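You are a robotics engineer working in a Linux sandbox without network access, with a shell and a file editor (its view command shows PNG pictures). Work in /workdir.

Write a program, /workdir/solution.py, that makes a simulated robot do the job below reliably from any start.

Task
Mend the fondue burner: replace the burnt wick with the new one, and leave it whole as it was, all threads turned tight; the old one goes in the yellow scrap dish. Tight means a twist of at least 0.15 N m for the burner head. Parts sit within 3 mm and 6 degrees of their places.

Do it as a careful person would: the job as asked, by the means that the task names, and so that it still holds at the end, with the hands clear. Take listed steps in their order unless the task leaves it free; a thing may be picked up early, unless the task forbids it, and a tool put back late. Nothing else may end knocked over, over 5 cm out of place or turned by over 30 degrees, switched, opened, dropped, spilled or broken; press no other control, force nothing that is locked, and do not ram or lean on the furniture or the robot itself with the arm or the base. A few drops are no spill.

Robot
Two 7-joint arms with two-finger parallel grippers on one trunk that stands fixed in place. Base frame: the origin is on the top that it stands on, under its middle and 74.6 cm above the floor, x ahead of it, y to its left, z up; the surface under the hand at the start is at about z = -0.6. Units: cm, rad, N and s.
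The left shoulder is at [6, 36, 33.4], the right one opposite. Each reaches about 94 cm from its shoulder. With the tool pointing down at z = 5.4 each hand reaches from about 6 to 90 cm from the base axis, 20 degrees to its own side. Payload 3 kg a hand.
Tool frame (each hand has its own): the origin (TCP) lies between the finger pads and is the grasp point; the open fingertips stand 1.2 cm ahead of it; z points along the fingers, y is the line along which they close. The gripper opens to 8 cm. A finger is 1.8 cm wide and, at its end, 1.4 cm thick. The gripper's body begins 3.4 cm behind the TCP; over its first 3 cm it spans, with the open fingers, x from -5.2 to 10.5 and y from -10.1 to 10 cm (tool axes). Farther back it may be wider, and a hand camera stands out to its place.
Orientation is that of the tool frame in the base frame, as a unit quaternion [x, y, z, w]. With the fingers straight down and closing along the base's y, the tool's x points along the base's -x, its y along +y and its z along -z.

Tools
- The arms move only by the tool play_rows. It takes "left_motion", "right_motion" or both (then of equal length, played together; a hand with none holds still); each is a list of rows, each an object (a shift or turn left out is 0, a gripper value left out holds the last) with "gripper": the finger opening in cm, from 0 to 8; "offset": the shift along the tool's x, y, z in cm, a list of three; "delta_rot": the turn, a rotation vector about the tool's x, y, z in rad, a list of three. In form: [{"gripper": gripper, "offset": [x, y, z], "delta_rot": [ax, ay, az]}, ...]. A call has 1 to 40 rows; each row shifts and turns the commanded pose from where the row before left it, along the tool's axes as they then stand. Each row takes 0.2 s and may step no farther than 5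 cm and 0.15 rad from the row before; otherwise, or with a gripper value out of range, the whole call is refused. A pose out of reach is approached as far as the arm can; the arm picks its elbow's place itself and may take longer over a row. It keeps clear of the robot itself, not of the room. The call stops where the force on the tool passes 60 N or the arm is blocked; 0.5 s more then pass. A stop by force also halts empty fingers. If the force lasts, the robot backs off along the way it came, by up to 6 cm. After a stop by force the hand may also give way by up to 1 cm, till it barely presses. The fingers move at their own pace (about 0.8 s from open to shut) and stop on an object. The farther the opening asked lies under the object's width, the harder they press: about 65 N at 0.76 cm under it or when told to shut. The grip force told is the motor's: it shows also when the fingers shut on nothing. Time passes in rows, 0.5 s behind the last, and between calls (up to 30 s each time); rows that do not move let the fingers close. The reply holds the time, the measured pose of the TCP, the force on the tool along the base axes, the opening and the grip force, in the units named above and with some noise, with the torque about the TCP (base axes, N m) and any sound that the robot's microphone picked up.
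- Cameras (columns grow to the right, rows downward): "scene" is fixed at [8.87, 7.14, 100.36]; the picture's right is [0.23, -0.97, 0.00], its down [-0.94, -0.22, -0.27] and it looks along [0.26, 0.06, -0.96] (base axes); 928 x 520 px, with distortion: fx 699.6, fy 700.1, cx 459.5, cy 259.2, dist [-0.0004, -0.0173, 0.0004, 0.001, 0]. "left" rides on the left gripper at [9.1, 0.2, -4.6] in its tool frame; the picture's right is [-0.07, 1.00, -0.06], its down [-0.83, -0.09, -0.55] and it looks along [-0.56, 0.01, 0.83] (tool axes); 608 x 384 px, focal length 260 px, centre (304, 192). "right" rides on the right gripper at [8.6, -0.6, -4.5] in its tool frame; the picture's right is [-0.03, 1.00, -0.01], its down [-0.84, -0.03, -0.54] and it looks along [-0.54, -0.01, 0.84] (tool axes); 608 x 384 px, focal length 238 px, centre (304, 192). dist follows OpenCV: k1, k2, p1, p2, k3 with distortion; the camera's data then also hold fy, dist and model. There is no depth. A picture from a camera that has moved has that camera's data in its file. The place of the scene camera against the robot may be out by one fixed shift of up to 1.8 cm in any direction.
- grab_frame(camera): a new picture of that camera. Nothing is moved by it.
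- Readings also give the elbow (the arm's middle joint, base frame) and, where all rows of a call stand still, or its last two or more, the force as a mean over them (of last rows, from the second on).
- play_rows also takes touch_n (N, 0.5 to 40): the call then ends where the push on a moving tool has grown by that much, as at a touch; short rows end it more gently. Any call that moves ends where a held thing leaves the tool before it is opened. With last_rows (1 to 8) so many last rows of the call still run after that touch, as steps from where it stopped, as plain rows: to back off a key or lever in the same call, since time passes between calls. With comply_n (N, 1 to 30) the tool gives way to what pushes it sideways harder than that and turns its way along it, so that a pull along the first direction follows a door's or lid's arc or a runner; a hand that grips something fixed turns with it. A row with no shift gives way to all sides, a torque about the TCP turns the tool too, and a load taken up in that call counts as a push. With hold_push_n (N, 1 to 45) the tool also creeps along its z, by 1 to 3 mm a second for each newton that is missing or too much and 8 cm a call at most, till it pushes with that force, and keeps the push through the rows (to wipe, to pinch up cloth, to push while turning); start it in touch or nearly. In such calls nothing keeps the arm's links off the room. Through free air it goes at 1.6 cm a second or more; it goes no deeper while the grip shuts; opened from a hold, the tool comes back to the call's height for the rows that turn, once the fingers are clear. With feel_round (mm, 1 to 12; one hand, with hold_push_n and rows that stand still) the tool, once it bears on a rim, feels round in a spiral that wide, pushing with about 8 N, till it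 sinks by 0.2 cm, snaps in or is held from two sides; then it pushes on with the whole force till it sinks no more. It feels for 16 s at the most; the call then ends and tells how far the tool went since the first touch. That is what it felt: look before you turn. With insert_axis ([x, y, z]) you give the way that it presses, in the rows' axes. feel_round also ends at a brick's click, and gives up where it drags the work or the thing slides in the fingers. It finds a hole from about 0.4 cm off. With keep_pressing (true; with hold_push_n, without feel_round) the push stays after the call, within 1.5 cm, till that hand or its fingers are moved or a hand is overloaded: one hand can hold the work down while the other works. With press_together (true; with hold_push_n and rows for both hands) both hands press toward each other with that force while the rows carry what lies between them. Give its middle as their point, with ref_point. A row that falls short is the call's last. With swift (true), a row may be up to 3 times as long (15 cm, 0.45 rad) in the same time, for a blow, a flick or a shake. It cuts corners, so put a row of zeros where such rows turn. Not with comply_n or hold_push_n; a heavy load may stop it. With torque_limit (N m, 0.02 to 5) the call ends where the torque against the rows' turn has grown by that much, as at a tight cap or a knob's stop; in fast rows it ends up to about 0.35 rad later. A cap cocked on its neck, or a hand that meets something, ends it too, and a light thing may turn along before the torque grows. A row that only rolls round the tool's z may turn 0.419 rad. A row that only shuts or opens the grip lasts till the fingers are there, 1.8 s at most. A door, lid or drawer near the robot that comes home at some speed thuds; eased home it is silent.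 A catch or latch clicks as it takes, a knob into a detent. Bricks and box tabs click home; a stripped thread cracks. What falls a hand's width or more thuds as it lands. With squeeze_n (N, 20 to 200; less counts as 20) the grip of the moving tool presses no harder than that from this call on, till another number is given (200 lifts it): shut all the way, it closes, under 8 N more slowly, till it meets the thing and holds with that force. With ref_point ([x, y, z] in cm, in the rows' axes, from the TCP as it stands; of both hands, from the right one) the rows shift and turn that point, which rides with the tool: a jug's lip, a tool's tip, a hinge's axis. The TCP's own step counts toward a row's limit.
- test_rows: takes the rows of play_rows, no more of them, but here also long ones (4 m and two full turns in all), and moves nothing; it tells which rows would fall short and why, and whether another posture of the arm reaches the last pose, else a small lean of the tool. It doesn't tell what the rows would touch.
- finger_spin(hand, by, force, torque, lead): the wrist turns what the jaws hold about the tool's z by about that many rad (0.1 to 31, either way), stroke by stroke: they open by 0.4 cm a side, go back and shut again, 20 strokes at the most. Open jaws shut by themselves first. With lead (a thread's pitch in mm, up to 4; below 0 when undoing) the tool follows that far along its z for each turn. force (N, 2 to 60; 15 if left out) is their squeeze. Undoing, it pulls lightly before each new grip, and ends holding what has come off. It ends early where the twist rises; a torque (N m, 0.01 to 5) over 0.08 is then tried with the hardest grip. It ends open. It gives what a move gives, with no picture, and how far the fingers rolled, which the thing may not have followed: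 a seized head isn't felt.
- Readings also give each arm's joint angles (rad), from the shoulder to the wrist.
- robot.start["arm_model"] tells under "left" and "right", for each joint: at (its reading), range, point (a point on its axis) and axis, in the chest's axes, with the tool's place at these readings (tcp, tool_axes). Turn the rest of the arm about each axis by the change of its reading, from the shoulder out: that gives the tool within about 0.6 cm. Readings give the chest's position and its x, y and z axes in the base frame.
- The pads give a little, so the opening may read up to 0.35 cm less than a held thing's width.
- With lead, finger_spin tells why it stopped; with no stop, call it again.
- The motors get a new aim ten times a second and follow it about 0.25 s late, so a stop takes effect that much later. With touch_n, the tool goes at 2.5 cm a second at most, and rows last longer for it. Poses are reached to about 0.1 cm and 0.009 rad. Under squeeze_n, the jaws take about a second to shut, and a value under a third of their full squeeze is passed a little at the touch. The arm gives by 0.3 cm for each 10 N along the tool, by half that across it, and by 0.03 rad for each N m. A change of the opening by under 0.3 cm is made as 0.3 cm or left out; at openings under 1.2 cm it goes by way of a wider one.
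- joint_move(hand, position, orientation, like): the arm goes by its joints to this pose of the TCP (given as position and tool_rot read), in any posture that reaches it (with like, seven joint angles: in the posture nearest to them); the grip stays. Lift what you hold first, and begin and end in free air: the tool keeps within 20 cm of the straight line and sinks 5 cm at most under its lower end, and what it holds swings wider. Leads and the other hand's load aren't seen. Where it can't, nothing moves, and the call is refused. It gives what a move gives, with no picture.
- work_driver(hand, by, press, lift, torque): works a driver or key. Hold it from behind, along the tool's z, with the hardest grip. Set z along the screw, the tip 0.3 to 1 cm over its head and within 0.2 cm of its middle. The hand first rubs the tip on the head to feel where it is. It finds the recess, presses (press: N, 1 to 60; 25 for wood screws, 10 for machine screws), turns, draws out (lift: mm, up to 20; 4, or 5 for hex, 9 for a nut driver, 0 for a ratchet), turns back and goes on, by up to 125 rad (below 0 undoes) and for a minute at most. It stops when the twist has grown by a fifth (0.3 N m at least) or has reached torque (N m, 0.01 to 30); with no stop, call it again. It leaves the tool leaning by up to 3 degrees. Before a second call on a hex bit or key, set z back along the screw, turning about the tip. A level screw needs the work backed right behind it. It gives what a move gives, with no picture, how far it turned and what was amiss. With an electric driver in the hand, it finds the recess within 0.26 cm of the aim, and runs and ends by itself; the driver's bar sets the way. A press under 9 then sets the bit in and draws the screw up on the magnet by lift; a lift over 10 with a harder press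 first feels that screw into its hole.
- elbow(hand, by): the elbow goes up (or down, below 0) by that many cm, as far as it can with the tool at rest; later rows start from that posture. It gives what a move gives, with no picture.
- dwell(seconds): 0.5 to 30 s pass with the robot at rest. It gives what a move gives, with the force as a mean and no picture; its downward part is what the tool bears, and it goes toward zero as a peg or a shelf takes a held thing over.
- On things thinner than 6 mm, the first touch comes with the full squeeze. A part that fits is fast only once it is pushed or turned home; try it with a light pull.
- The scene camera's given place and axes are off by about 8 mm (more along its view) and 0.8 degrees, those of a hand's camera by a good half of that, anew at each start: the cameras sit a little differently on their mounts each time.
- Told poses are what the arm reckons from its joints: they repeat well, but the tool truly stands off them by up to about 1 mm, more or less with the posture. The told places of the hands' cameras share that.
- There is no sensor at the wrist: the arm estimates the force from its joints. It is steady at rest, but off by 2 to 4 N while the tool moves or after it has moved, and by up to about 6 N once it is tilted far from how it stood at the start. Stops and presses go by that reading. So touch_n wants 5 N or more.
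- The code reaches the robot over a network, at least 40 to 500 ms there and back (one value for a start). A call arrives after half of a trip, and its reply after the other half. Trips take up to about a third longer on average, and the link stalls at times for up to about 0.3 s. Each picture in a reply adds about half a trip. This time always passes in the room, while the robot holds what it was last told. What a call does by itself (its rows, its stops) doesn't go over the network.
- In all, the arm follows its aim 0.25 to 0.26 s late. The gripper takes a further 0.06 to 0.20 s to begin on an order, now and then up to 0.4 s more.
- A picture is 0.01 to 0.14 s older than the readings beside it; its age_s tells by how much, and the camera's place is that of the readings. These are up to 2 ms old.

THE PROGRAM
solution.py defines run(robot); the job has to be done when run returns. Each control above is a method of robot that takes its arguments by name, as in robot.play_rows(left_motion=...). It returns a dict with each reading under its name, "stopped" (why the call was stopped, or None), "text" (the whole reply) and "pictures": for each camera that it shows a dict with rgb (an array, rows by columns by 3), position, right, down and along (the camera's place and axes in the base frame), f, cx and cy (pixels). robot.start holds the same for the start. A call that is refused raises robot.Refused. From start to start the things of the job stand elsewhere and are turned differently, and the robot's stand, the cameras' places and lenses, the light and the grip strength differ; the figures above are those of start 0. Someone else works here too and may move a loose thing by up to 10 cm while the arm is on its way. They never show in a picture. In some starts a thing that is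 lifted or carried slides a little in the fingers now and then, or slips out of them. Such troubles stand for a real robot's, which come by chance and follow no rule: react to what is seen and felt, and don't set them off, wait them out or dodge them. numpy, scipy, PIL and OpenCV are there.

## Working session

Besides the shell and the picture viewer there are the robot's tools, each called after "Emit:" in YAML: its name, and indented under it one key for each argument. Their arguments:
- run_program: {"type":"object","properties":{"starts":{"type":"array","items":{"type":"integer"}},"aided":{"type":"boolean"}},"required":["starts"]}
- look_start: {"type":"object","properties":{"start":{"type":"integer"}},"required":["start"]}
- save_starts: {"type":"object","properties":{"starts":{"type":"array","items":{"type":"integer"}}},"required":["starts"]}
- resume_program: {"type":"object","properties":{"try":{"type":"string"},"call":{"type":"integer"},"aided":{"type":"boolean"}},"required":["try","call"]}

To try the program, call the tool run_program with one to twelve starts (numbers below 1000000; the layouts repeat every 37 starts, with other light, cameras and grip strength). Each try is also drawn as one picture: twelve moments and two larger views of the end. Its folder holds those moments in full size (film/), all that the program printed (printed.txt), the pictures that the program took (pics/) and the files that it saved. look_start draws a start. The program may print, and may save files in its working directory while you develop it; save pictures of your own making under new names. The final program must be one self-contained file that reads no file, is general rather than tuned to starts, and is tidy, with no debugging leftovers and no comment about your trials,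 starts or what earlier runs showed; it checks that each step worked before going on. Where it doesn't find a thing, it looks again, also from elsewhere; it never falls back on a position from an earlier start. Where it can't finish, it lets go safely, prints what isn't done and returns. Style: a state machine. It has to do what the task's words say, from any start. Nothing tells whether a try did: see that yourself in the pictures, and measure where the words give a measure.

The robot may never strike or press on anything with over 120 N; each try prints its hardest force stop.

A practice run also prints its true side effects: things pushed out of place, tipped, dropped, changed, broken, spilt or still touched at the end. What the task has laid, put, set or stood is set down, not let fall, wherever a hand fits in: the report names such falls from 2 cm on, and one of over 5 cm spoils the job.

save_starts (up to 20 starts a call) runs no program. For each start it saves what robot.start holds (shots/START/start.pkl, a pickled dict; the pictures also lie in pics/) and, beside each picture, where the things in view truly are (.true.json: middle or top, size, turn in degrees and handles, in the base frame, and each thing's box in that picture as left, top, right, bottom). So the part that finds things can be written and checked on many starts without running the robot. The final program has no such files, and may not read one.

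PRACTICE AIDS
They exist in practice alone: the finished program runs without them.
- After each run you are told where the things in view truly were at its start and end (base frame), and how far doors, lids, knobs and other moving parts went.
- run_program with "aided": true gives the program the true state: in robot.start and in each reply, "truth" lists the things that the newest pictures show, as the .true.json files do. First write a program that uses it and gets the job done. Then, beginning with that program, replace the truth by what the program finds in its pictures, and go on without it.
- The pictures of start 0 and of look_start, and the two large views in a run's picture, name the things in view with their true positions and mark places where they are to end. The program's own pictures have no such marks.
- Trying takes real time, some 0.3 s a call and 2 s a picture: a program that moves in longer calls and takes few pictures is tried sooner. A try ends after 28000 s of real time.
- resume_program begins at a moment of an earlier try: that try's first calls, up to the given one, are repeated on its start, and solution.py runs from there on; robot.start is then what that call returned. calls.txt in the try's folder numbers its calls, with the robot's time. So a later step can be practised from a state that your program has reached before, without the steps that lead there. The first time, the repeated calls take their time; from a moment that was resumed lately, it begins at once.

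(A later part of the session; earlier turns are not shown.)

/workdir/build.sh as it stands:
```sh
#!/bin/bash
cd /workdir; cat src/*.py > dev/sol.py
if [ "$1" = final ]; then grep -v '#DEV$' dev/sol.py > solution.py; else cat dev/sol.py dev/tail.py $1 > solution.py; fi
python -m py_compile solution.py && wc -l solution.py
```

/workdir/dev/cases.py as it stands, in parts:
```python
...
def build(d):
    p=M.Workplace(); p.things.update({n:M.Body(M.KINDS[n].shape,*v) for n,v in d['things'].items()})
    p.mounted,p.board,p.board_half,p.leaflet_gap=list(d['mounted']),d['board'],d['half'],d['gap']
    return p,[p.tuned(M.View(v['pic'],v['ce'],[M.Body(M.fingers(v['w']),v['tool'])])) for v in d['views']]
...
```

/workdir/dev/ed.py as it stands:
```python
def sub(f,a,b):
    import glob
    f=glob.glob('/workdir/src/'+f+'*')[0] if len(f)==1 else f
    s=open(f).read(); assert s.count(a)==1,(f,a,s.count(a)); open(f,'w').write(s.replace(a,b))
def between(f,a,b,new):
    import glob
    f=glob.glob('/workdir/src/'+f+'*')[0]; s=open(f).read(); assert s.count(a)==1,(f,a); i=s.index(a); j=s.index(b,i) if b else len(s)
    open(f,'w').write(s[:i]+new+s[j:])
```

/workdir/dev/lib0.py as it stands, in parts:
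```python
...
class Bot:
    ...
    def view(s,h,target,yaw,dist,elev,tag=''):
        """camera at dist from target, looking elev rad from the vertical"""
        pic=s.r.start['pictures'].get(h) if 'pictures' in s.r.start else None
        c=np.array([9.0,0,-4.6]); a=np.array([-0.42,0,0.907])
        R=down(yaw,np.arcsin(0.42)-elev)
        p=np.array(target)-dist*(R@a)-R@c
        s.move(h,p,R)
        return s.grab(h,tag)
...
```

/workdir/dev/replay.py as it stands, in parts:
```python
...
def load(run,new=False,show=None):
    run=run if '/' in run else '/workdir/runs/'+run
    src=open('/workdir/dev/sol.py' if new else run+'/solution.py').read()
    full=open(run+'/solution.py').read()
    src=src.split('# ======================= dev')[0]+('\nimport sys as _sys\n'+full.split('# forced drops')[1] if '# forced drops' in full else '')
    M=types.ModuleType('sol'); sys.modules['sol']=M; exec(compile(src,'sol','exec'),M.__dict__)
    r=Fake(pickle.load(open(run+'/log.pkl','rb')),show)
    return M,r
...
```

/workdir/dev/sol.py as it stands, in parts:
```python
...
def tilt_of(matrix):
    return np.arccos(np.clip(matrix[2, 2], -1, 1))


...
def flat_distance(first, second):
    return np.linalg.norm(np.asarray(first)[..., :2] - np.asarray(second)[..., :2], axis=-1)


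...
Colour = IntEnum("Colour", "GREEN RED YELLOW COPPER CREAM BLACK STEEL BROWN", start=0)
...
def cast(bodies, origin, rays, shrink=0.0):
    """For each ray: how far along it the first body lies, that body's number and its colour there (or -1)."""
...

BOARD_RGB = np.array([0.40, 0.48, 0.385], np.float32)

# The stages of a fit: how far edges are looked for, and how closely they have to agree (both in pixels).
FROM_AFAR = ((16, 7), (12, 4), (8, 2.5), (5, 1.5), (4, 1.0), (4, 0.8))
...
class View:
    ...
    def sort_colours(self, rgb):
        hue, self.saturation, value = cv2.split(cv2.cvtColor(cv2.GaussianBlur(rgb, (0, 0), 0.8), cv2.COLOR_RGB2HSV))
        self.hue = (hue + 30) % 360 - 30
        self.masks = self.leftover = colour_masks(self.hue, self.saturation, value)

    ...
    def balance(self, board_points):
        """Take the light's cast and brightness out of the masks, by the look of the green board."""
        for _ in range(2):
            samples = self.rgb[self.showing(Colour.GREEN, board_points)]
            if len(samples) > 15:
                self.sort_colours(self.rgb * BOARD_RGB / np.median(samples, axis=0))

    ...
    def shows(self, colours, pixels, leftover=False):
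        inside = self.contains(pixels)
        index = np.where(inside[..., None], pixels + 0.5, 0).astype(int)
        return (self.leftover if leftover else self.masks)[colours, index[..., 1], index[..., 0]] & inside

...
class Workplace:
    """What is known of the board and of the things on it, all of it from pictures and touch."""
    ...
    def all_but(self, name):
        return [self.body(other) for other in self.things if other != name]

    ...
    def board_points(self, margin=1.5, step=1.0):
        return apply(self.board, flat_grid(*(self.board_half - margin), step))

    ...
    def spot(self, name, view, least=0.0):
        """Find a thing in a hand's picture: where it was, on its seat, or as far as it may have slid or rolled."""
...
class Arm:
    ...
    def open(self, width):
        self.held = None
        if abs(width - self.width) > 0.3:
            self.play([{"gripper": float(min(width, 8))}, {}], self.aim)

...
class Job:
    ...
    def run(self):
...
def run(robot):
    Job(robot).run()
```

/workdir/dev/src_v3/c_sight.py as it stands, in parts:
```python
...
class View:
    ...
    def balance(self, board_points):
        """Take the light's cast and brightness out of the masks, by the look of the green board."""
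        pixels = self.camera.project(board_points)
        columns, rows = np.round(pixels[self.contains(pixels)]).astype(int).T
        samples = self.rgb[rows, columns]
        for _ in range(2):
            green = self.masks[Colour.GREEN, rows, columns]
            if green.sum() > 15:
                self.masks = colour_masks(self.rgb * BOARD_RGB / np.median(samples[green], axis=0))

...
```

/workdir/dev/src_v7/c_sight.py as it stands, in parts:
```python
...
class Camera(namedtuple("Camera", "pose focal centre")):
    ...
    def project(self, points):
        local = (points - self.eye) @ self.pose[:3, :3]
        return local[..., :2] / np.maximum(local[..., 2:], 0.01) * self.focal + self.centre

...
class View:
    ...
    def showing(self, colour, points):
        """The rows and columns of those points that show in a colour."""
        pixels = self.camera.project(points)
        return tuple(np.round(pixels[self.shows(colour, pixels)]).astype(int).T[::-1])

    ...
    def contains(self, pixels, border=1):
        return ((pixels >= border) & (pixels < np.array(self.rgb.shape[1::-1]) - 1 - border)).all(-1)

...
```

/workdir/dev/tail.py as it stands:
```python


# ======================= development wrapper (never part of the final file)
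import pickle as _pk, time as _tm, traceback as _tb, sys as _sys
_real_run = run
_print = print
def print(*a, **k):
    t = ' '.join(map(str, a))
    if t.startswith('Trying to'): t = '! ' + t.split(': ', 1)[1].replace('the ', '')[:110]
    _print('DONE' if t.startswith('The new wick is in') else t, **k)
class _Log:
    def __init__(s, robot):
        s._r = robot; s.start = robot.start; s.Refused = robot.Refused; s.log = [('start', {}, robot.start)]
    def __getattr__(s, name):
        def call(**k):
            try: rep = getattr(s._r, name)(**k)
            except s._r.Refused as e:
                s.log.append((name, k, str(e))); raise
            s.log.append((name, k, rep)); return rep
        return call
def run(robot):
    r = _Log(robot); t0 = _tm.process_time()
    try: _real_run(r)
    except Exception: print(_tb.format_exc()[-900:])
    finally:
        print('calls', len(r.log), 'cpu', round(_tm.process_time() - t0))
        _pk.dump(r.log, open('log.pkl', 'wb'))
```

```bash
cd /workdir && sed -n 95,150p src/c_sight.py; cat > dev/w182.py <<'EOF'
import sys; sys.path.insert(0,'dev')
from replay import *
M,r=load(sys.argv[1]); r.upto=int(sys.argv[2]); M.print=lambda *a,**k:None
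tiles=[]; orig=M.Workplace.tuned
def tuned(self,view):
    v=orig(self,view); c=np.array(r.truth['new wick']['centre'])
    px=v.camera.project(c+[0,0,1.2])
    if v.contains(px,8):
        x,y=np.round(px).astype(int); s=np.s_[y-2:y+3,x-2:x+3]
        pts=self.board_points() if self.board is not None else None
        g=np.median(v.rgb[v.showing(M.Colour.GREEN,pts)],0) if pts is not None else None
        print(r.i,v.rgb.shape,'rgb',v.rgb[s].mean((0,1)),'board',g,'hue %.0f sat %.2f'%(np.median(v.hue[s]),np.median(v.saturation[s])),[k.name for k in M.Colour if v.masks[k][s].mean()>.5])
        im=(v.rgb[...,::-1]*255).astype(np.uint8); m=im.copy(); m[v.masks[M.Colour.CREAM]]=(255,255,0)
        tiles.append(np.vstack([cv2.resize(a,(400,250)) for a in(im,m)]))
    return v
M.Workplace.tuned=tuned
try: M.run(r)
except End: pass
sel=[tiles[int(i)] for i in np.linspace(0,len(tiles)-1,4)]
cv2.imwrite('dev/w182.png',np.hstack(sel))
EOF
python dev/w182.py 060_start182 116
```

```text
def colour_masks(hue, saturation, value):
    green = (hue > 62) & (hue < 190) & (saturation * value > 0.035)
    return np.array([
        green,
        (hue < 22) & (saturation > 0.35),
        (hue > 28) & (hue < 60) & (saturation > 0.45),
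        (hue > 8) & (hue < 55) & (saturation > 0.45),
        (saturation < 0.3) & (value > 0.5) & ~(green & (saturation > 0.1) & (hue > 85)),
        (value < 0.36) & (saturation * value < 0.12) & ~green,
        (saturation < 0.25) & ~green,
        (hue > 4) & (hue < 55) & (saturation > 0.22) & (saturation < 0.8)])


def likeness(view, body, others, offsets=np.zeros((1, 3))):
    """For each shift of the body: how far, from 0 to 1, the picture shows its colours on it and not round it."""
    corners = view.camera.project(body.points)
    low, high = np.maximum(corners.min(0), -30), np.minimum(corners.max(0), np.add(view.rgb.shape[1::-1], 30))
    if view.contains(corners).mean() < 0.4:
        return np.zeros(len(offsets))
    pitch = (high - low).max() / (16 + 2.5 * body.shape.radius)
    grid = np.stack(np.meshgrid(*(np.arange(a - 3 * pitch, b + 3 * pitch, pitch) for a, b in zip(low, high))), -1)
    _, owner, colour = (layer.reshape(grid.shape[:2]) for layer in cast(
        [body, *others, *view.hand], view.camera.eye, view.camera.rays(grid.reshape(-1, 2))))
    on = (owner == 0) & view.contains(grid)
    if on.sum() < 20:
        return np.zeros(len(offsets))
    gap, nearest = ndimage.distance_transform_edt(~on, return_indices=True)
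    own = colour[tuple(nearest)]
    around = (colour != own) & (owner <= len(others)) & (gap <= 3) & view.contains(grid)
    moves = (view.camera.project(body.middle + offsets) - view.camera.project(body.middle))[:, None]
    spill = view.shows(own[around], grid[around] + moves, leftover=True).sum(1) / max(around.sum(), 30)
    return view.shows(own[on], grid[on] + moves, leftover=True).mean(1) * (1 - spill) ** 2


def outline(view, camera, body, others):
    """The body's edges that should show in a picture: their points, pixels, normals and the colours on both sides."""
    eye = apply(inverse(body.matrix), camera.eye)
    points, tangents, shows = map(np.concatenate, zip(*(
        (points, tangents, [solid.shows] * len(points))
        for solid in body.shape.solids if solid.shows for points, tangents in solid.edges(eye))))
    points, ahead = apply(body.matrix, points), apply(body.matrix, points + 0.01 * tangents)
    bodies = [body, *others, *view.hand]
    seen = (cast(bodies, camera.eye, points - camera.eye, 0.02)[0] > 1) & view.contains(camera.project(points), 4)
    points, pixels = points[seen], camera.project(points[seen])
    normals = (camera.project(ahead[seen]) - pixels)[:, ::-1] * (-1, 1)
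    normals /= np.linalg.norm(normals, axis=1, keepdims=True) + 1e-12
    beside = np.vstack([pixels + step * normals for step in (-4, -1, 1, 4)])
    _, owner, colour = (layer.reshape(4, -1) for layer in cast(bodies, camera.eye, camera.rays(beside)))
    crease = (shows[seen] == Shows.CREASES) & (colour[0] == colour[3]) & (colour[1] != Colour.BLACK)
    keep = ((colour[1] != colour[2]) | crease) & (owner <= len(others)).all(0)
    return points[keep], pixels[keep], normals[keep], colour[1:3, keep]


def edges_across(view, pixels, normals, colours, reach):
    """Edges on lines across the outline: their offsets in pixels, and how much each looks like the edge sought."""
    steps = np.arange(-reach - 1, reach + 1.1, 0.5)
5 (520, 928, 3) rgb [0.37 0.4  0.3 ] board None hue 84 sat 0.28 ['GREEN']
11 (520, 928, 3) rgb [0.37 0.4  0.3 ] board [0.32 0.38 0.27] hue 101 sat 0.20 ['GREEN']
15 (384, 608, 3) rgb [0.99 0.74 0.6 ] board [0.35 0.37 0.27] hue 22 sat 0.39 ['BROWN']
17 (384, 608, 3) rgb [0.99 0.82 0.67] board [0.53 0.49 0.36] hue 93 sat 0.09 ['GREEN', 'CREAM']
19 (384, 608, 3) rgb [0.26 0.2  0.17] board [nan nan nan] hue 18 sat 0.34 ['BLACK', 'BROWN']
21 (384, 608, 3) rgb [0.19 0.13 0.1 ] board [0.45 0.47 0.35] hue 19 sat 0.43 ['BLACK', 'BROWN']
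23 (384, 608, 3) rgb [0.99 0.77 0.63] board [0.45 0.46 0.35] hue 23 sat 0.37 ['BROWN']
26 (384, 608, 3) rgb [0.98 0.73 0.59] board [nan nan nan] hue 21 sat 0.40 ['BROWN']
29 (520, 928, 3) rgb [0.38 0.4  0.3 ] board [0.32 0.38 0.27] hue 101 sat 0.19 ['GREEN']
35 (384, 608, 3) rgb [0.82 0.64 0.56] board [0.36 0.37 0.28] hue 17 sat 0.32 ['BROWN']
92 (384, 608, 3) rgb [0.99 0.84 0.69] board [0.48 0.49 0.37] hue 30 sat 0.31 ['BROWN']
101 (384, 608, 3) rgb [1.   0.82 0.69] board [0.42 0.43 0.33] hue 25 sat 0.31 ['BROWN']
115 (384, 608, 3) rgb [0.58 0.51 0.49] board [0.35 0.39 0.32] hue 40 sat 0.10 ['CREAM', 'STEEL']
numpy/_core/fromnumeric.py:3860: RuntimeWarning: Mean of empty slice.
  return _methods._mean(a, axis=axis, dtype=dtype,
numpy/_core/_methods.py:136: RuntimeWarning: invalid value encountered in divide
  ret = um.true_divide(
```

View /workdir/dev/w182.png

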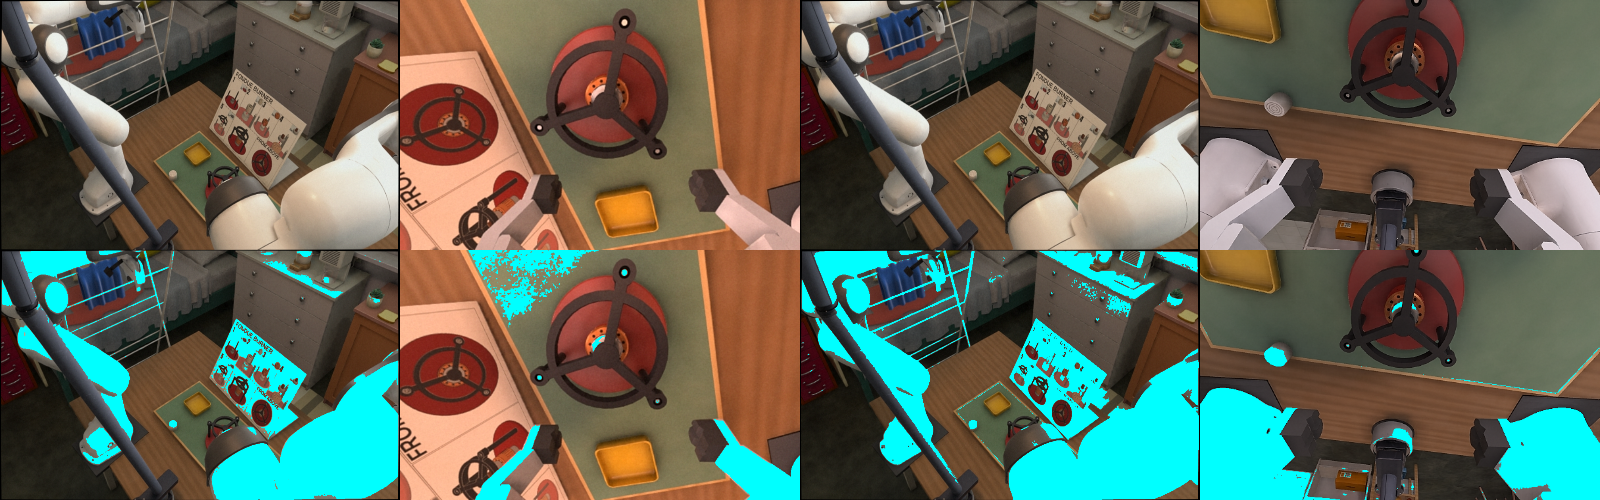

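```bash
cd /workdir && cat > dev/casts.py <<'EOF'
"""collects, for pictures of a run, the raw colours at the board points, and which of them are free of things"""
import sys; sys.path.insert(0,'dev')
from replay import *
import warnings; warnings.simplefilter('ignore')
run=sys.argv[1]; M,r=load(run); r.upto=int(sys.argv[2]); M.print=lambda *a,**k:None
out=[]; orig=M.Workplace.tuned
def tuned(self,view):
    if self.board is not None:
        pts=self.board_points(); px=view.camera.project(pts); ins=view.contains(px)
        t=M.cast([*self.all_but(None),*view.hand],view.camera.eye,pts-view.camera.eye)[0]
        ix=np.round(px[ins]).astype(int); sm=cv2.GaussianBlur(view.rgb,(0,0),0.8)
        out.append((r.i,r.log[r.i][1]['camera'],sm[ix[:,1],ix[:,0]],(t>1)[ins]))
    return orig(self,view)
M.Workplace.tuned=tuned
try: M.run(r)
except End: pass
pickle.dump(out,open(f'/tmp/cast_{run}.pkl','wb'))
EOF
time (ls -d runs/05[58]_* runs/060_* runs/049_* runs/040_* | xargs -n1 basename | OMP_NUM_THREADS=1 OPENBLAS_NUM_THREADS=1 xargs -P2 -I{} python dev/casts.py {} 70); python - <<'EOF'
import pickle,glob,numpy as np,cv2
res={}
for f in sorted(glob.glob('/tmp/cast_*.pkl')):
    for cam in('scene','left','right'):
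        c=[np.median(s[fr],0) for i,k,s,fr in pickle.load(open(f,'rb')) if k==cam and fr.sum()>50]
        if c:
            c=np.median(c,0).astype(np.float32); h=cv2.cvtColor(c[None,None],cv2.COLOR_RGB2HSV)[0,0]
            res.setdefault(cam,[]).append((round(float(h[0])),f[-7:-4],round(float(c[0]/c[1]),2),round(float(c[2]/c[1]),2)))
for cam,v in res.items(): v.sort(); print(cam,len(v),v[:6],v[-3:],'rg',np.mean([x[2] for x in v]).round(2),np.std([x[2] for x in v]).round(3),'bg',np.mean([x[3] for x in v]).round(2),np.std([x[3] for x in v]).round(3))
EOF
```

```text
Still running in the background as job /tmp/bash_jobs.1000/5beea45b2ecd (pid 16098).
```

```bash
cd /workdir && cat /tmp/bash_jobs.1000/5beea45b2ecd/stdout; tail -5 /tmp/bash_jobs.1000/5beea45b2ecd/stderr
```

```text
scene 48 [(34, '182', 1.19, 0.74), (49, '120', 1.03, 0.85), (52, '118', 1.04, 0.72), (66, '148', 0.97, 0.73), (68, '168', 0.96, 0.69), (69, '117', 0.96, 0.75)] [(108, '157', 0.81, 0.76), (112, '115', 0.83, 0.81), (115, '129', 0.82, 0.81)] rg 0.9 0.065 bg 0.74 0.048
left 41 [(66, '133', 0.98, 0.77), (70, '116', 0.98, 0.89), (72, '131', 0.94, 0.73), (76, '153', 0.96, 0.84), (77, '105', 0.94, 0.78), (77, '130', 0.93, 0.75)] [(112, '122', 0.8, 0.77), (131, '129', 0.8, 0.84), (156, '120', 0.75, 0.9)] rg 0.88 0.053 bg 0.77 0.058
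right 48 [(46, '182', 1.09, 0.7), (68, '150', 0.97, 0.74), (73, '126', 0.94, 0.72), (74, '158', 0.95, 0.77), (74, '167', 0.92, 0.67), (75, '121', 0.92, 0.7)] [(114, '116', 0.84, 0.82), (122, '151', 0.83, 0.84), (133, '129', 0.76, 0.81)] rg 0.88 0.055 bg 0.74 0.045

real	12m19.060s
user	24m7.666s
sys	0m5.296s
```

```bash
cd /workdir && python - <<'EOF'
import sys; sys.path.insert(0,'dev')
from ed import *
sub('c','''BOARD_RGB = np.array([0.40, 0.48, 0.385], np.float32)
''','''BOARD_RGB = np.array([0.40, 0.48, 0.385], np.float32)
COOLER = np.array([0.9, 1.0, 1.05], np.float32)  # gains for a picture so warm that the board does not look green
''')
sub('c','''        for _ in range(2):
            samples = self.rgb[''','''        pixels = self.camera.project(board_points)
        for cooling in (1, 2, 3, 0):
            if self.shows(Colour.GREEN, pixels).sum() < 0.15 * self.contains(pixels).sum():
                self.sort_colours(self.rgb * COOLER ** cooling)
        for _ in range(2):
            samples = self.rgb[''')
EOF
./build.sh; python - <<'EOF'
# emulate on the stored samples: how often is the ladder used, and where does the balance end
import pickle,glob,numpy as np,cv2
B=np.array([0.40,0.48,0.385],np.float32); C=np.array([0.9,1,1.05],np.float32)
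def green(s):
    h,sa,v=cv2.cvtColor(s[None].astype(np.float32),cv2.COLOR_RGB2HSV)[0].T
    return (h>62)&(h<190)&(sa*v>0.035)
n=0
for f in sorted(glob.glob('/tmp/cast_*.pkl')):
    for i,cam,s,fr in pickle.load(open(f,'rb')):
        if not len(s): continue
        n+=1; g=green(s); used=None; first=g.mean()
        for c in(1,2,3,0):
            if g.sum()<0.15*len(s): g=green(s*C**c); used=c
        for _ in range(2):
            if g.sum()>15: m=np.median(s[g],0); g=green(s*B/m)
        if used is not None or (cam!='scene' and g[fr].mean()<0.8): print(f[10:-4],i,cam,len(s),'first %.2f'%first,'used',used,'end %.2f'%g[fr].mean(),m.round(2))
print(n)
EOF
cat dev/cases.py | head -40
```

```text
1887 solution.py
040_start109 16 right 994 first 0.53 used None end 0.80 [0.38 0.43 0.35]
040_start109 18 right 1262 first 0.55 used None end 0.80 [0.42 0.47 0.39]
040_start116 10 left 961 first 0.15 used 1 end 0.93 [0.31 0.32 0.3 ]
040_start116 60 left 396 first 0.08 used 1 end 0.94 [0.28 0.3  0.28]
040_start117 10 right 1150 first 0.61 used None end 0.79 [0.54 0.63 0.49]
040_start117 14 right 1233 first 0.52 used None end 0.74 [0.59 0.68 0.52]
040_start117 16 right 1085 first 0.54 used None end 0.79 [0.51 0.6  0.46]
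040_start118 14 right 1207 first 0.55 used None end 0.78 [0.46 0.57 0.41]
040_start119 14 right 1108 first 0.53 used None end 0.79 [0.43 0.51 0.39]
040_start120 10 right 1249 first 0.55 used None end 0.72 [0.38 0.44 0.34]
040_start120 14 right 1300 first 0.44 used None end 0.69 [0.41 0.46 0.35]
040_start120 16 right 856 first 0.49 used None end 0.69 [0.41 0.47 0.36]
040_start120 18 right 1316 first 0.55 used None end 0.70 [0.45 0.53 0.42]
040_start120 27 right 1250 first 0.53 used None end 0.72 [0.39 0.44 0.34]
040_start120 31 right 1283 first 0.43 used None end 0.72 [0.44 0.5  0.38]
040_start120 33 right 855 first 0.49 used None end 0.75 [0.39 0.45 0.34]
040_start120 35 right 1342 first 0.54 used None end 0.70 [0.41 0.49 0.37]
040_start121 16 right 843 first 0.54 used None end 0.79 [0.44 0.48 0.34]
040_start122 14 right 1078 first 0.54 used None end 0.74 [0.34 0.42 0.32]
040_start123 10 right 1049 first 0.54 used None end 0.66 [0.39 0.45 0.34]
040_start123 12 right 1403 first 0.64 used None end 0.76 [0.44 0.51 0.38]
040_start123 14 right 1147 first 0.48 used None end 0.62 [0.4  0.46 0.34]
040_start123 16 right 1001 first 0.48 used None end 0.65 [0.36 0.41 0.31]
040_start123 18 right 1197 first 0.60 used None end 0.77 [0.43 0.5  0.37]
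049_start126 10 right 998 first 0.55 used None end 0.69 [0.4  0.45 0.33]
049_start126 14 right 1085 first 0.46 used None end 0.60 [0.46 0.53 0.39]
049_start126 16 right 976 first 0.48 used None end 0.60 [0.39 0.44 0.31]
049_start126 18 right 1165 first 0.60 used None end 0.75 [0.44 0.5  0.36]
049_start127 14 right 1029 first 0.59 used None end 0.76 [0.42 0.49 0.36]
049_start127 16 right 1093 first 0.55 used None end 0.74 [0.43 0.51 0.37]
049_start127 18 right 948 first 0.49 used None end 0.69 [0.42 0.49 0.35]
049_start129 10 right 1096 first 0.64 used None end 0.79 [0.38 0.5  0.41]
049_start129 12 right 1023 first 0.64 used None end 0.76 [0.35 0.49 0.41]
049_start129 14 right 957 first 0.58 used None end 0.73 [0.36 0.49 0.4 ]
049_start129 16 right 983 first 0.54 used None end 0.72 [0.35 0.45 0.36]
049_start129 18 right 925 first 0.54 used None end 0.71 [0.38 0.5  0.39]
049_start130 18 right 1006 first 0.52 used None end 0.79 [0.4  0.46 0.33]
049_start131 16 right 1219 first 0.57 used None end 0.79 [0.36 0.43 0.29]
049_start131 18 right 1000 first 0.51 used None end 0.73 [0.32 0.38 0.26]
049_start132 16 left 1058 first 0.55 used None end 0.74 [0.44 0.49 0.37]
049_start133 10 right 1153 first 0.56 used None end 0.64 [0.47 0.58 0.44]
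049_start133 12 right 1479 first 0.61 used None end 0.68 [0.53 0.66 0.51]
049_start133 14 right 1133 first 0.39 used None end 0.48 [0.46 0.56 0.43]
049_start133 16 right 843 first 0.48 used None end 0.57 [0.48 0.6  0.46]
049_start133 18 right 1321 first 0.63 used None end 0.79 [0.44 0.55 0.43]
049_start134 14 left 1129 first 0.59 used None end 0.76 [0.52 0.62 0.44]
049_start134 16 left 975 first 0.59 used None end 0.78 [0.42 0.52 0.38]
055_start148 10 right 1115 first 0.57 used None end 0.71 [0.42 0.5  0.34]
055_start148 14 right 1048 first 0.50 used None end 0.70 [0.47 0.55 0.37]
055_start148 16 right 1162 first 0.43 used None end 0.57 [0.49 0.6  0.41]
055_start148 18 right 1337 first 0.58 used None end 0.74 [0.42 0.51 0.36]
055_start151 16 right 966 first 0.52 used None end 0.76 [0.39 0.47 0.38]
055_start152 14 right 1078 first 0.51 used None end 0.76 [0.38 0.43 0.34]
055_start152 16 right 1233 first 0.48 used None end 0.67 [0.39 0.45 0.36]
055_start153 16 left 1052 first 0.56 used None end 0.75 [0.47 0.52 0.43]
055_start154 10 right 936 first 0.62 used None end 0.78 [0.39 0.49 0.37]
055_start154 12 right 1136 first 0.62 used None end 0.72 [0.42 0.53 0.4 ]
055_start154 14 right 911 first 0.51 used None end 0.66 [0.39 0.48 0.36]
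055_start154 16 right 1001 first 0.59 used None end 0.75 [0.39 0.5  0.38]
055_start154 18 right 1136 first 0.69 used None end 0.80 [0.41 0.53 0.41]
055_start155 10 right 1123 first 0.54 used None end 0.66 [0.34 0.4  0.3 ]
055_start155 12 right 1358 first 0.56 used None end 0.64 [0.36 0.43 0.32]
055_start155 14 right 895 first 0.43 used None end 0.54 [0.33 0.39 0.28]
055_start155 16 right 1140 first 0.55 used None end 0.74 [0.36 0.42 0.32]
055_start156 10 right 1100 first 0.53 used None end 0.69 [0.38 0.44 0.36]
055_start156 12 right 1401 first 0.58 used None end 0.70 [0.42 0.49 0.41]
055_start156 14 right 985 first 0.45 used None end 0.64 [0.43 0.49 0.4 ]
055_start156 16 right 1144 first 0.55 used None end 0.75 [0.4  0.46 0.37]
055_start158 10 right 1057 first 0.56 used None end 0.70 [0.42 0.48 0.37]
055_start158 12 right 1044 first 0.52 used None end 0.70 [0.42 0.47 0.36]
055_start158 14 right 1045 first 0.49 used None end 0.62 [0.41 0.46 0.35]
055_start158 16 right 954 first 0.52 used None end 0.73 [0.45 0.51 0.39]
055_start158 18 right 833 first 0.55 used None end 0.78 [0.35 0.4  0.32]
058_start160 11 right 949 first 0.52 used None end 0.67 [0.34 0.38 0.28]
058_start160 13 right 1164 first 0.60 used None end 0.75 [0.4  0.44 0.33]
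058_start160 15 right 841 first 0.44 used None end 0.65 [0.41 0.46 0.34]
058_start160 17 right 1003 first 0.42 used None end 0.59 [0.33 0.36 0.28]
058_start160 19 right 1148 first 0.59 used None end 0.75 [0.35 0.41 0.32]
058_start161 10 right 1192 first 0.60 used None end 0.79 [0.36 0.39 0.31]
058_start161 12 right 1525 first 0.66 used None end 0.79 [0.37 0.41 0.33]
058_start161 14 right 1093 first 0.45 used None end 0.67 [0.34 0.38 0.3 ]
058_start161 16 right 1200 first 0.52 used None end 0.73 [0.4  0.45 0.36]
058_start169 16 left 1143 first 0.60 used None end 0.80 [0.63 0.73 0.54]
058_start170 14 right 1038 first 0.49 used None end 0.78 [0.39 0.42 0.32]
058_start170 16 right 1203 first 0.54 used None end 0.79 [0.4  0.44 0.33]
058_start171 10 right 981 first 0.55 used None end 0.68 [0.32 0.4  0.31]
058_start171 14 right 909 first 0.49 used None end 0.69 [0.39 0.48 0.35]
058_start171 16 right 1027 first 0.47 used None end 0.64 [0.4  0.49 0.36]
058_start171 18 right 1055 first 0.59 used None end 0.71 [0.41 0.52 0.39]
060_start182 15 right 1048 first 0.00 used 1 end 0.89 [0.45 0.42 0.31]
060_start182 17 right 1366 first 0.02 used 1 end 0.94 [0.52 0.5  0.36]
060_start182 19 right 1070 first 0.00 used 1 end 0.89 [0.48 0.45 0.31]
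060_start182 21 right 1114 first 0.01 used 1 end 0.73 [0.5  0.47 0.34]
060_start182 23 right 1274 first 0.01 used 1 end 0.83 [0.48 0.46 0.33]
060_start182 26 right 572 first 0.00 used 1 end 0.91 [0.42 0.4  0.3 ]
060_start182 35 right 438 first 0.01 used 1 end 0.96 [0.43 0.41 0.3 ]
856
"""cases.py TAG [filter] : the newest code on all collected cases"""
import os; os.environ['OMP_NUM_THREADS']=os.environ['OPENBLAS_NUM_THREADS']='1'
import sys,glob,time; sys.path.insert(0,'/workdir/dev')
from replay import *
from multiprocessing import Pool
M=types.ModuleType('sol'); exec(open('/workdir/dev/sol.py').read(),M.__dict__)
cv2.setNumThreads(1)
def build(d):
    p=M.Workplace(); p.things.update({n:M.Body(M.KINDS[n].shape,*v) for n,v in d['things'].items()})
    p.mounted,p.board,p.board_half,p.leaflet_gap=list(d['mounted']),d['board'],d['half'],d['gap']
    return p,[p.tuned(M.View(v['pic'],v['ce'],[M.Body(M.fingers(v['w']),v['tool'])])) for v in d['views']]
def off(d,b):
    th=d['fresh'].get(d['name']) or d['truth'].get(d['name'])
    if not th: return (float(M.flat_distance(b.position,d['oldpose'][0][:3,3])),0.) if d['old']>1 else (0.,0.)
    t=np.degrees(M.tilt_of(b.pose)); dt=abs(t-th['tilt'])
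    if M.KINDS[d['name']].two_way: dt=min(dt,abs(180-t-th['tilt']))
    return (float(np.linalg.norm((b.middle-true_middle(M,th))[:2])),dt)
def one(f):
    out=[]
    for d in pickle.load(open(f,'rb')):
        if len(sys.argv)>2 and not eval(sys.argv[2],dict(d)): continue
        p,vs=build(d); n=d['name']; t=time.process_time()
        m=p.spot(n,vs[0]) if d['kind']=='spot' else p.confirm(n,vs)
        out.append(dict(run=d['run'],call=d['views'][-1]['call'],kind=d['kind'],name=n,old=d['old'],olderr=off(d,M.Body(M.KINDS[n].shape,*d['oldpose'])),new=float(m),err=off(d,p.things[n]._replace(shape=M.KINDS[n].shape)),
                        seen=n in d['fresh'],tilt=(d['truth'].get(n) or {}).get('tilt',0),cpu=time.process_time()-t))
    return out
if __name__=='__main__':
    R=sum(Pool(2).map(one,sorted(glob.glob('/workdir/dev/cases/*.pkl')),1),[])
    pickle.dump(R,open('/tmp/res_%s.pkl'%sys.argv[1],'wb'))
    good=lambda e,n:e[0]<(1.5 if n=='pot support' else 0.6) and e[1]<20
    for k in ('spot','confirm'):
        for n in M.KINDS:
            X=[x for x in R if x['kind']==k and x['name']==n]
            if not X: continue
            g=[x['new'] for x in X if x['new'] and good(x['err'],n)]
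            print(k,n,len(X),'old ok/wrong',sum(bool(x['old']) and good(x['olderr'],n) for x in X),sum(bool(x['old']) and not good(x['olderr'],n) for x in X),'new ok',len(g),np.sort(g)[:4],'med %.2f'%np.median(g or [0]),'wrong',np.sort([x['new'] for x in X if x['new'] and not good(x['err'],n)])[::-1][:7],'cpu %.0f'%max(x['cpu'] for x in X))
```

```bash
cd /workdir && ls dev/cases | tr '\n' ' '; cat > dev/tints.py <<'EOF'
import sys; sys.path.insert(0,'/workdir/dev')
from cases import *
import random
TINTS={'none':(1,1,1),'warm':(1.2,1,0.9),'magenta':(1.13,1,1.16),'cool':(0.86,1,1.2),'green':(0.88,1,0.87),'dark':(.7,.7,.7),'bright':(1.3,1.3,1.3)}
def job(f):
    D=[d for d in pickle.load(open(f,'rb')) if d['kind']=='spot' and d['old']>1 and M.tilt_of(d['oldpose'][0])<0.1]
    seen={}; out=[]
    for d in D: seen.setdefault(d['name'],d)
    for n,d in seen.items():
        raw=[np.asarray(v['pic']['rgb'],np.float32) for v in d['views']]
        for t,g in TINTS.items():
            for v,x in zip(d['views'],raw): v['pic']=dict(v['pic'],rgb=np.clip(x*g,0,255).astype(np.uint8))
            p,vs=build(d); m=p.spot(n,vs[0])
            out.append((d['run'],n,t,float(m),float(M.flat_distance(p.things[n].position,d['oldpose'][0][:3,3]))))
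    return out
if __name__=='__main__':
    F=sorted(glob.glob('/workdir/dev/cases/*.pkl')); by={f.split('start')[-1]:f for f in F}; F=sorted(by.values())[-14:]
    R=sum(Pool(2).map(job,F,1),[]); pickle.dump(R,open('/tmp/tints.pkl','wb'))
    for t in TINTS:
        X=[x for x in R if x[2]==t]; print(t,len(X),[(x[0][-3:],x[1],round(x[3],2),round(x[4],1)) for x in X if x[3]<0.93 or x[4]>0.5])
EOF
time timeout 3000 python dev/tints.py
```

```text
029_start16.pkl 029_start17.pkl 029_start2.pkl 029_start22.pkl 029_start26.pkl 030_start12.pkl 030_start21.pkl 030_start30.pkl 030_start32.pkl 030_start41.pkl 030_start54.pkl 030_start63.pkl 030_start8.pkl 031_start1.pkl 031_start11.pkl 031_start5.pkl 031_start57.pkl 031_start6.pkl 031_start7.pkl 036_start1.pkl 036_start101.pkl 036_start11.pkl 036_start33.pkl 036_start57.pkl 036_start7.pkl 037_start102.pkl 037_start104.pkl 037_start105.pkl 037_start108.pkl 037_start109.pkl 037_start110.pkl 037_start112.pkl none 82 []
warm 82 [('t33', 'new wick', 1.43, 0.5)]
magenta 82 [('105', 'pot support', 0.0, 0.1), ('112', 'snuffer', 0.81, 1.8)]
cool 82 []
green 82 []
dark 82 []
bright 82 []
real	5m31.142s
user	10m24.204s
sys	0m1.660s
```

```bash
cd /workdir && python - <<'EOF'
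import sys; sys.path.insert(0,'dev')
from ed import *
sub('c','''COOLER = np.array([0.9, 1.0, 1.05], np.float32)  # gains for a picture so warm that the board does not look green
''','''GREENER = np.array([0.9, 1.0, 0.95], np.float32)  # gains for a picture so reddish that the board does not look green
''')
sub('c','''        for cooling in (1, 2, 3, 0):''','''        for strength in (1, 2, 3, 0):''')
sub('c','''COOLER ** cooling''','''GREENER ** strength''')
EOF
./build.sh; sed -i "s/^TINTS=.*/TINTS={'warm':(1.25,1,0.88),'magenta':(1.13,1,1.16)}/" dev/tints.py; python dev/tints.py
```

```text
1887 solution.py
warm 82 []
magenta 82 [('112', 'snuffer', 0.81, 1.8)]
```

Emit:
run_program:
  starts: [182,184,185,186,187,188,189,190,191,192,193,194]

```text
start 182: the program ran to its end; ended at 1038 s after 559 calls; force stops 0; side effects: none; picture: runs/061_start182/film.png
truly, at the start (base frame, cm): new wick middle [24.1, 19.4, 2.3], turned -136.0 degrees; snuffer middle [33.9, -1.3, 7.5], turned -96.0 degrees; pot support middle [35.0, -1.4, 9.7], turned -96.0 degrees; burner head middle [33.9, -1.3, 5.1], turned -96.0 degrees; yellow scrap dish top [39.5, 19.8, 1.2], turned 81.0 degrees; fondue burner leaflet middle [61.7, 5.2, 13.0], turned -101.0 degrees; scrap dish middle [39.5, 19.8, 1.9], turned -99.0 degrees; burner stand middle [33.9, -1.3, 5.5], turned -96.0 degrees; green work board middle [33.9, -1.3, 0.3], turned -96.0 degrees
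truly, at the end (base frame, cm): snuffer middle [33.9, -1.3, 7.5], turned 13.0 degrees; pot support middle [35.0, -1.3, 9.7], turned -96.0 degrees; burner head middle [34.0, -1.3, 5.1], turned 169.0 degrees; burnt wick middle [39.5, 19.8, 2.6], turned -30.0 degrees; yellow scrap dish top [39.5, 19.8, 1.2], turned 81.0 degrees
! snuffer slipped out of fingers.
loosen 29 24 17 21 22
! burner head does not come free.
! new wick does not go down onto its seat.
tight 37 -0.13 41 49 48 49 57 66
turned 0.01
DONE
calls 560 cpu 91

start 184: the program ran to its end; ended at 913 s after 486 calls; force stops 0; side effects: none; picture: runs/061_start184/film.png
truly, at the start (base frame, cm): new wick middle [20.2, 23.6, 1.7], turned 118.0 degrees; snuffer middle [34.2, 6.1, 7.0], turned -85.0 degrees; pot support middle [35.3, 6.2, 9.3], turned -85.0 degrees; burner head middle [34.2, 6.1, 4.6], turned -85.0 degrees; yellow scrap dish top [33.0, 29.8, 0.7], turned -70.0 degrees; fondue burner leaflet middle [60.2, 26.4, 12.4], turned -85.0 degrees; scrap dish middle [33.0, 29.8, 1.4], turned 110.0 degrees; burner stand middle [34.2, 6.1, 5.0], turned -85.0 degrees; green work board middle [34.2, 6.1, -0.3], turned -85.0 degrees
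truly, at the end (base frame, cm): snuffer middle [34.2, 6.1, 7.0], turned -15.0 degrees; pot support middle [35.4, 6.2, 9.3], turned -85.0 degrees; burner head middle [34.2, 6.1, 4.6], turned 89.0 degrees; burnt wick middle [33.4, 29.6, 2.1], turned -50.0 degrees; yellow scrap dish top [33.0, 29.8, 0.7], turned -70.0 degrees
loosen 48 54 36 17 16 21
tight 37 -0.13 21 31 47 53 62 68
turned 0.0
DONE
calls 487 cpu 76

start 185: the program ran to its end; ended at 958 s after 483 calls; force stops 0; side effects: none; picture: runs/061_start185/film.png
truly, at the start (base frame, cm): new wick middle [28.9, 20.5, 2.0], turned 20.0 degrees; snuffer middle [35.2, 0.4, 7.4], turned -93.0 degrees; pot support middle [36.3, 0.3, 9.6], turned -93.0 degrees; burner head middle [35.2, 0.4, 4.9], turned -93.0 degrees; yellow scrap dish top [40.8, 22.6, 1.0], turned -110.0 degrees; scrap dish middle [40.8, 22.6, 1.6], turned 70.0 degrees; fondue burner leaflet middle [63.1, 10.9, 12.7], turned -96.0 degrees; burner stand middle [35.2, 0.4, 5.3], turned -93.0 degrees
truly, at the end (base frame, cm): snuffer middle [34.8, 0.3, 7.4], turned -75.0 degrees; pot support middle [36.0, 0.2, 9.6], turned -94.0 degrees; burner head middle [34.8, 0.3, 4.9], turned 60.0 degrees; burnt wick middle [40.9, 22.7, 2.4], turned -28.0 degrees; yellow scrap dish top [40.8, 22.6, 1.0], turned -110.0 degrees
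! snuffer does not come free.
loosen 29 15 9 4 -4
tight 24 -0.21 6 2 3 30 50 71
turned -0.04
DONE
calls 484 cpu 74

start 186: the program ran to its end; ended at 879 s after 481 calls; force stops 0; side effects: none; picture: runs/061_start186/film.png
truly, at the start (base frame, cm): new wick middle [25.1, 23.3, 1.6], turned 99.0 degrees; snuffer middle [25.9, 2.6, 7.2], turned -125.0 degrees; pot support middle [26.8, 1.9, 9.6], turned -125.0 degrees; burner head middle [25.9, 2.6, 4.7], turned -125.0 degrees; yellow scrap dish top [42.1, 19.3, 0.5], turned -140.0 degrees; fondue burner leaflet middle [56.0, -4.0, 12.3], turned -125.0 degrees; scrap dish middle [42.1, 19.3, 1.2], turned 40.0 degrees
truly, at the end (base frame, cm): snuffer middle [25.8, 2.9, 7.2], turned -145.0 degrees; pot support middle [26.5, 2.0, 9.6], turned -135.0 degrees; burner head middle [25.7, 2.9, 4.7], turned -28.0 degrees; burnt wick middle [42.1, 19.8, 2.0], turned -70.0 degrees; yellow scrap dish top [42.1, 19.3, 0.5], turned -140.0 degrees
loosen 44 46 30 21 10
tight 33 0.03 23 23 18 24 49 72
turned -0.18
DONE
calls 482 cpu 79

start 187: the program ran to its end; ended at 1182 s after 527 calls; force stops 0; side effects: none; picture: runs/061_start187/film.png
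truly, at the start (base frame, cm): new wick middle [20.9, 17.7, 1.0], turned -131.0 degrees; snuffer middle [34.7, -2.8, 7.4], turned -96.0 degrees; pot support middle [35.8, -2.9, 9.6], turned -96.0 degrees; burner head middle [34.7, -2.8, 5.0], turned -96.0 degrees; yellow scrap dish top [38.0, 21.0, 1.1], turned -100.0 degrees; scrap dish middle [38.0, 21.0, 1.8], turned 80.0 degrees; fondue burner leaflet middle [65.6, 17.6, 12.9], turned -97.0 degrees; burner stand middle [34.7, -2.8, 5.4], turned -96.0 degrees; green work board middle [34.7, -2.8, 0.2], turned -96.0 degrees
truly, at the end (base frame, cm): snuffer middle [34.6, -2.7, 7.4], turned -115.0 degrees; pot support middle [35.7, -2.9, 9.6], turned -96.0 degrees; burner head middle [34.6, -2.7, 5.0], turned 6.0 degrees; burnt wick middle [38.1, 21.1, 2.5], turned -92.0 degrees; yellow scrap dish top [38.0, 21.0, 1.1], turned -100.0 degrees
! pot support slipped out of fingers.
loosen 28 18 12 16 6
loosen 50 -11 -8 4 -7
loosen 49 2 -3 -5 0
tight 13 -0.07 7 9 29 51 61 66
turned 0.01
DONE
calls 528 cpu 73

start 188: the program ran to its end; ended at 1108 s after 599 calls; force stops 0; side effects: none; picture: runs/061_start188/film.png
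truly, at the start (base frame, cm): new wick middle [27.7, 25.7, 1.7], turned 9.0 degrees; snuffer middle [33.6, 0.8, 6.9], turned -103.0 degrees; pot support middle [34.6, 0.5, 9.1], turned -103.0 degrees; burner head middle [33.6, 0.8, 4.5], turned -103.0 degrees; yellow scrap dish top [39.4, 24.3, 0.7], turned -91.0 degrees; fondue burner leaflet middle [63.8, 7.4, 12.4], turned -99.0 degrees; scrap dish middle [39.4, 24.3, 1.3], turned 89.0 degrees; burner stand middle [33.6, 0.8, 4.9], turned -103.0 degrees; green work board middle [33.6, 0.8, -0.3], turned -103.0 degrees
truly, at the end (base frame, cm): snuffer middle [33.8, 0.8, 6.9], turned -55.0 degrees; pot support middle [34.9, 0.5, 9.1], turned -103.0 degrees; burner head middle [33.8, 0.8, 4.5], turned -16.0 degrees; burnt wick middle [39.8, 24.0, 2.1], turned -70.0 degrees; yellow scrap dish top [39.4, 24.3, 0.7], turned -91.0 degrees
loosen 28 34 26 4 13
loosen 46 6 -5 -9 -6
tight 107 0.01 29 38 49 47 37 41
turned -0.35
DONE
calls 600 cpu 78

start 189: the program ran to its end; ended at 1049 s after 511 calls; force stops 0; side effects: none; picture: runs/061_start189/film.png
truly, at the start (base frame, cm): new wick middle [11.8, 18.4, 0.6], turned -28.0 degrees; snuffer middle [29.1, 1.8, 7.3], turned -89.0 degrees; pot support middle [30.2, 1.9, 9.7], turned -89.0 degrees; burner head middle [29.1, 1.8, 4.8], turned -89.0 degrees; yellow scrap dish top [30.2, 26.7, 0.7], turned 6.0 degrees; fondue burner leaflet middle [58.3, 10.9, 12.4], turned -89.0 degrees; scrap dish middle [30.2, 26.7, 1.4], turned -174.0 degrees; burner stand middle [29.1, 1.8, 5.2], turned -89.0 degrees; green work board middle [29.1, 1.8, -0.3], turned -89.0 degrees
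truly, at the end (base frame, cm): snuffer middle [29.2, 2.0, 7.3], turned -60.0 degrees; pot support middle [30.3, 1.9, 9.7], turned -98.0 degrees; burner head middle [29.1, 2.1, 4.8], turned 27.0 degrees; burnt wick middle [30.0, 26.6, 2.2], turned -70.0 degrees; yellow scrap dish top [30.2, 26.7, 0.7], turned 6.0 degrees
loosen 49 38 29 18 15
tight 37 -0.06 40 48 44 46 48 76
turned -0.17
DONE
calls 512 cpu 84

start 190: the program ran to its end; ended at 935 s after 563 calls; force stops 0; side effects: none; picture: runs/061_start190/film.png
truly, at the start (base frame, cm): new wick middle [27.8, 16.7, 1.9], turned 157.0 degrees; snuffer middle [33.6, -1.8, 7.3], turned -101.0 degrees; pot support middle [34.7, -2.0, 9.6], turned -101.0 degrees; burner head middle [33.6, -1.8, 4.8], turned -101.0 degrees; yellow scrap dish top [41.2, 20.1, 0.8], turned -119.0 degrees; fondue burner leaflet middle [63.6, 9.5, 12.6], turned -107.0 degrees; scrap dish middle [41.2, 20.1, 1.5], turned 61.0 degrees; burner stand middle [33.6, -1.8, 5.3], turned -101.0 degrees; green work board middle [33.6, -1.8, -0.1], turned -101.0 degrees
truly, at the end (base frame, cm): snuffer middle [33.7, -1.6, 7.3], turned -69.0 degrees; pot support middle [34.8, -2.1, 9.6], turned -110.0 degrees; burner head middle [33.7, -1.6, 4.8], turned 56.0 degrees; burnt wick middle [41.3, 20.1, 2.3], turned -49.0 degrees; yellow scrap dish top [41.3, 20.1, 0.8], turned -119.0 degrees
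loosen 50 35 40 42 29 29 23
tight 48 -0.1 49 56 57 61 58 63
turned -0.15
DONE
calls 564 cpu 91

start 191: the program ran to its end; ended at 1062 s after 528 calls; force stops 0; side effects: none; picture: runs/061_start191/film.png
truly, at the start (base frame, cm): new wick middle [23.6, 22.8, 2.0], turned -147.0 degrees; snuffer middle [29.4, -1.8, 7.2], turned -96.0 degrees; pot support middle [30.5, -1.9, 9.4], turned -96.0 degrees; burner head middle [29.4, -1.8, 4.8], turned -96.0 degrees; yellow scrap dish top [33.7, 21.0, 0.9], turned -98.0 degrees; fondue burner leaflet middle [56.7, -0.5, 12.7], turned -99.0 degrees; scrap dish middle [33.7, 21.0, 1.6], turned 82.0 degrees; burner stand middle [29.4, -1.8, 5.2], turned -96.0 degrees; green work board middle [29.4, -1.8, 0.0], turned -96.0 degrees
truly, at the end (base frame, cm): snuffer middle [29.0, -1.4, 7.2], turned -103.0 degrees; pot support middle [30.1, -1.7, 9.4], turned -100.0 degrees; burner head middle [29.0, -1.5, 4.8], turned 33.0 degrees; burnt wick middle [33.9, 21.0, 2.3], turned -91.0 degrees; yellow scrap dish top [33.8, 21.0, 0.9], turned -98.0 degrees
! snuffer does not come free.
! snuffer does not come free.
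loosen 29 25 23 5 22
tight 24 0.06 20 23 18 19 52 74
turned -0.08
DONE
calls 529 cpu 91

start 192: the program ran to its end; ended at 986 s after 509 calls; force stops 0; side effects: none; picture: runs/061_start192/film.png
truly, at the start (base frame, cm): new wick middle [18.1, 15.9, 2.0], turned -154.0 degrees; snuffer middle [29.6, -3.1, 7.4], turned -95.0 degrees; pot support middle [30.7, -3.2, 9.7], turned -95.0 degrees; burner head middle [29.6, -3.1, 4.9], turned -95.0 degrees; yellow scrap dish top [29.8, 16.4, 1.0], turned -65.0 degrees; fondue burner leaflet middle [58.0, 1.0, 12.7], turned -97.0 degrees; scrap dish middle [29.8, 16.4, 1.7], turned 115.0 degrees
truly, at the end (base frame, cm): snuffer middle [29.5, -3.1, 7.4], turned -95.0 degrees; pot support middle [30.7, -3.2, 9.7], turned -96.0 degrees; burner head middle [29.6, -3.1, 4.9], turned -147.0 degrees; burnt wick middle [29.8, 16.3, 2.4], turned -90.0 degrees; yellow scrap dish top [29.8, 16.3, 1.0], turned -65.0 degrees
loosen 48 50 34 30 27
tight 33 -0.07 -3 7 22 44 62 65
turned -0.01
DONE
calls 510 cpu 93

start 193: the program ran to its end; ended at 823 s after 440 calls; force stops 0; side effects: none; picture: runs/061_start193/film.png
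truly, at the start (base frame, cm): new wick middle [24.0, 27.4, 2.0], turned 141.0 degrees; snuffer middle [34.7, 5.1, 7.4], turned -83.0 degrees; pot support middle [35.9, 5.2, 9.7], turned -83.0 degrees; burner head middle [34.7, 5.1, 5.0], turned -83.0 degrees; yellow scrap dish top [32.5, 30.5, 1.0], turned -65.0 degrees; burner stand middle [34.7, 5.1, 5.4], turned -83.0 degrees; green work board middle [34.7, 5.1, 0.0], turned -83.0 degrees; fondue burner leaflet middle [60.5, 28.5, 12.7], turned -86.0 degrees; scrap dish middle [32.5, 30.5, 1.7], turned 115.0 degrees
truly, at the end (base frame, cm): snuffer middle [35.0, 5.2, 7.4], turned -95.0 degrees; pot support middle [36.1, 5.3, 9.7], turned -84.0 degrees; burner head middle [34.9, 5.1, 5.0], turned 81.0 degrees; burnt wick middle [32.5, 30.6, 2.4], turned -50.0 degrees; yellow scrap dish top [32.5, 30.5, 1.0], turned -65.0 degrees
loosen 27 15 21 2 23
tight 18 0.0 21 16 13 7 20 71
turned -0.02
DONE
calls 441 cpu 64

start 194: the program ran to its end; ended at 1005 s after 481 calls; force stops 0; side effects: none; picture: runs/061_start194/film.png
truly, at the start (base frame, cm): new wick middle [19.8, 18.4, 2.4], turned -174.0 degrees; snuffer middle [28.2, 0.6, 7.9], turned -91.0 degrees; pot support middle [29.3, 0.6, 10.3], turned -91.0 degrees; burner head middle [28.2, 0.6, 5.4], turned -91.0 degrees; yellow scrap dish top [29.7, 24.3, 1.3], turned -85.0 degrees; fondue burner leaflet middle [55.6, 12.3, 13.1], turned -92.0 degrees; scrap dish middle [29.7, 24.3, 2.0], turned 95.0 degrees; burner stand middle [28.2, 0.6, 5.8], turned -91.0 degrees; green work board middle [28.2, 0.6, 0.4], turned -91.0 degrees
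truly, at the end (base frame, cm): snuffer middle [28.1, 0.7, 7.9], turned -90.0 degrees; pot support middle [29.3, 0.6, 10.3], turned -91.0 degrees; burner head middle [28.2, 0.7, 5.4], turned 90.0 degrees; burnt wick middle [29.8, 24.3, 2.8], turned -90.0 degrees; yellow scrap dish top [29.7, 24.3, 1.3], turned -85.0 degrees
loosen 32 7 -3 -2 -6
tight 27 -0.11 7 8 9 25 45 86
turned -0.02
DONE
calls 482 cpu 94
```

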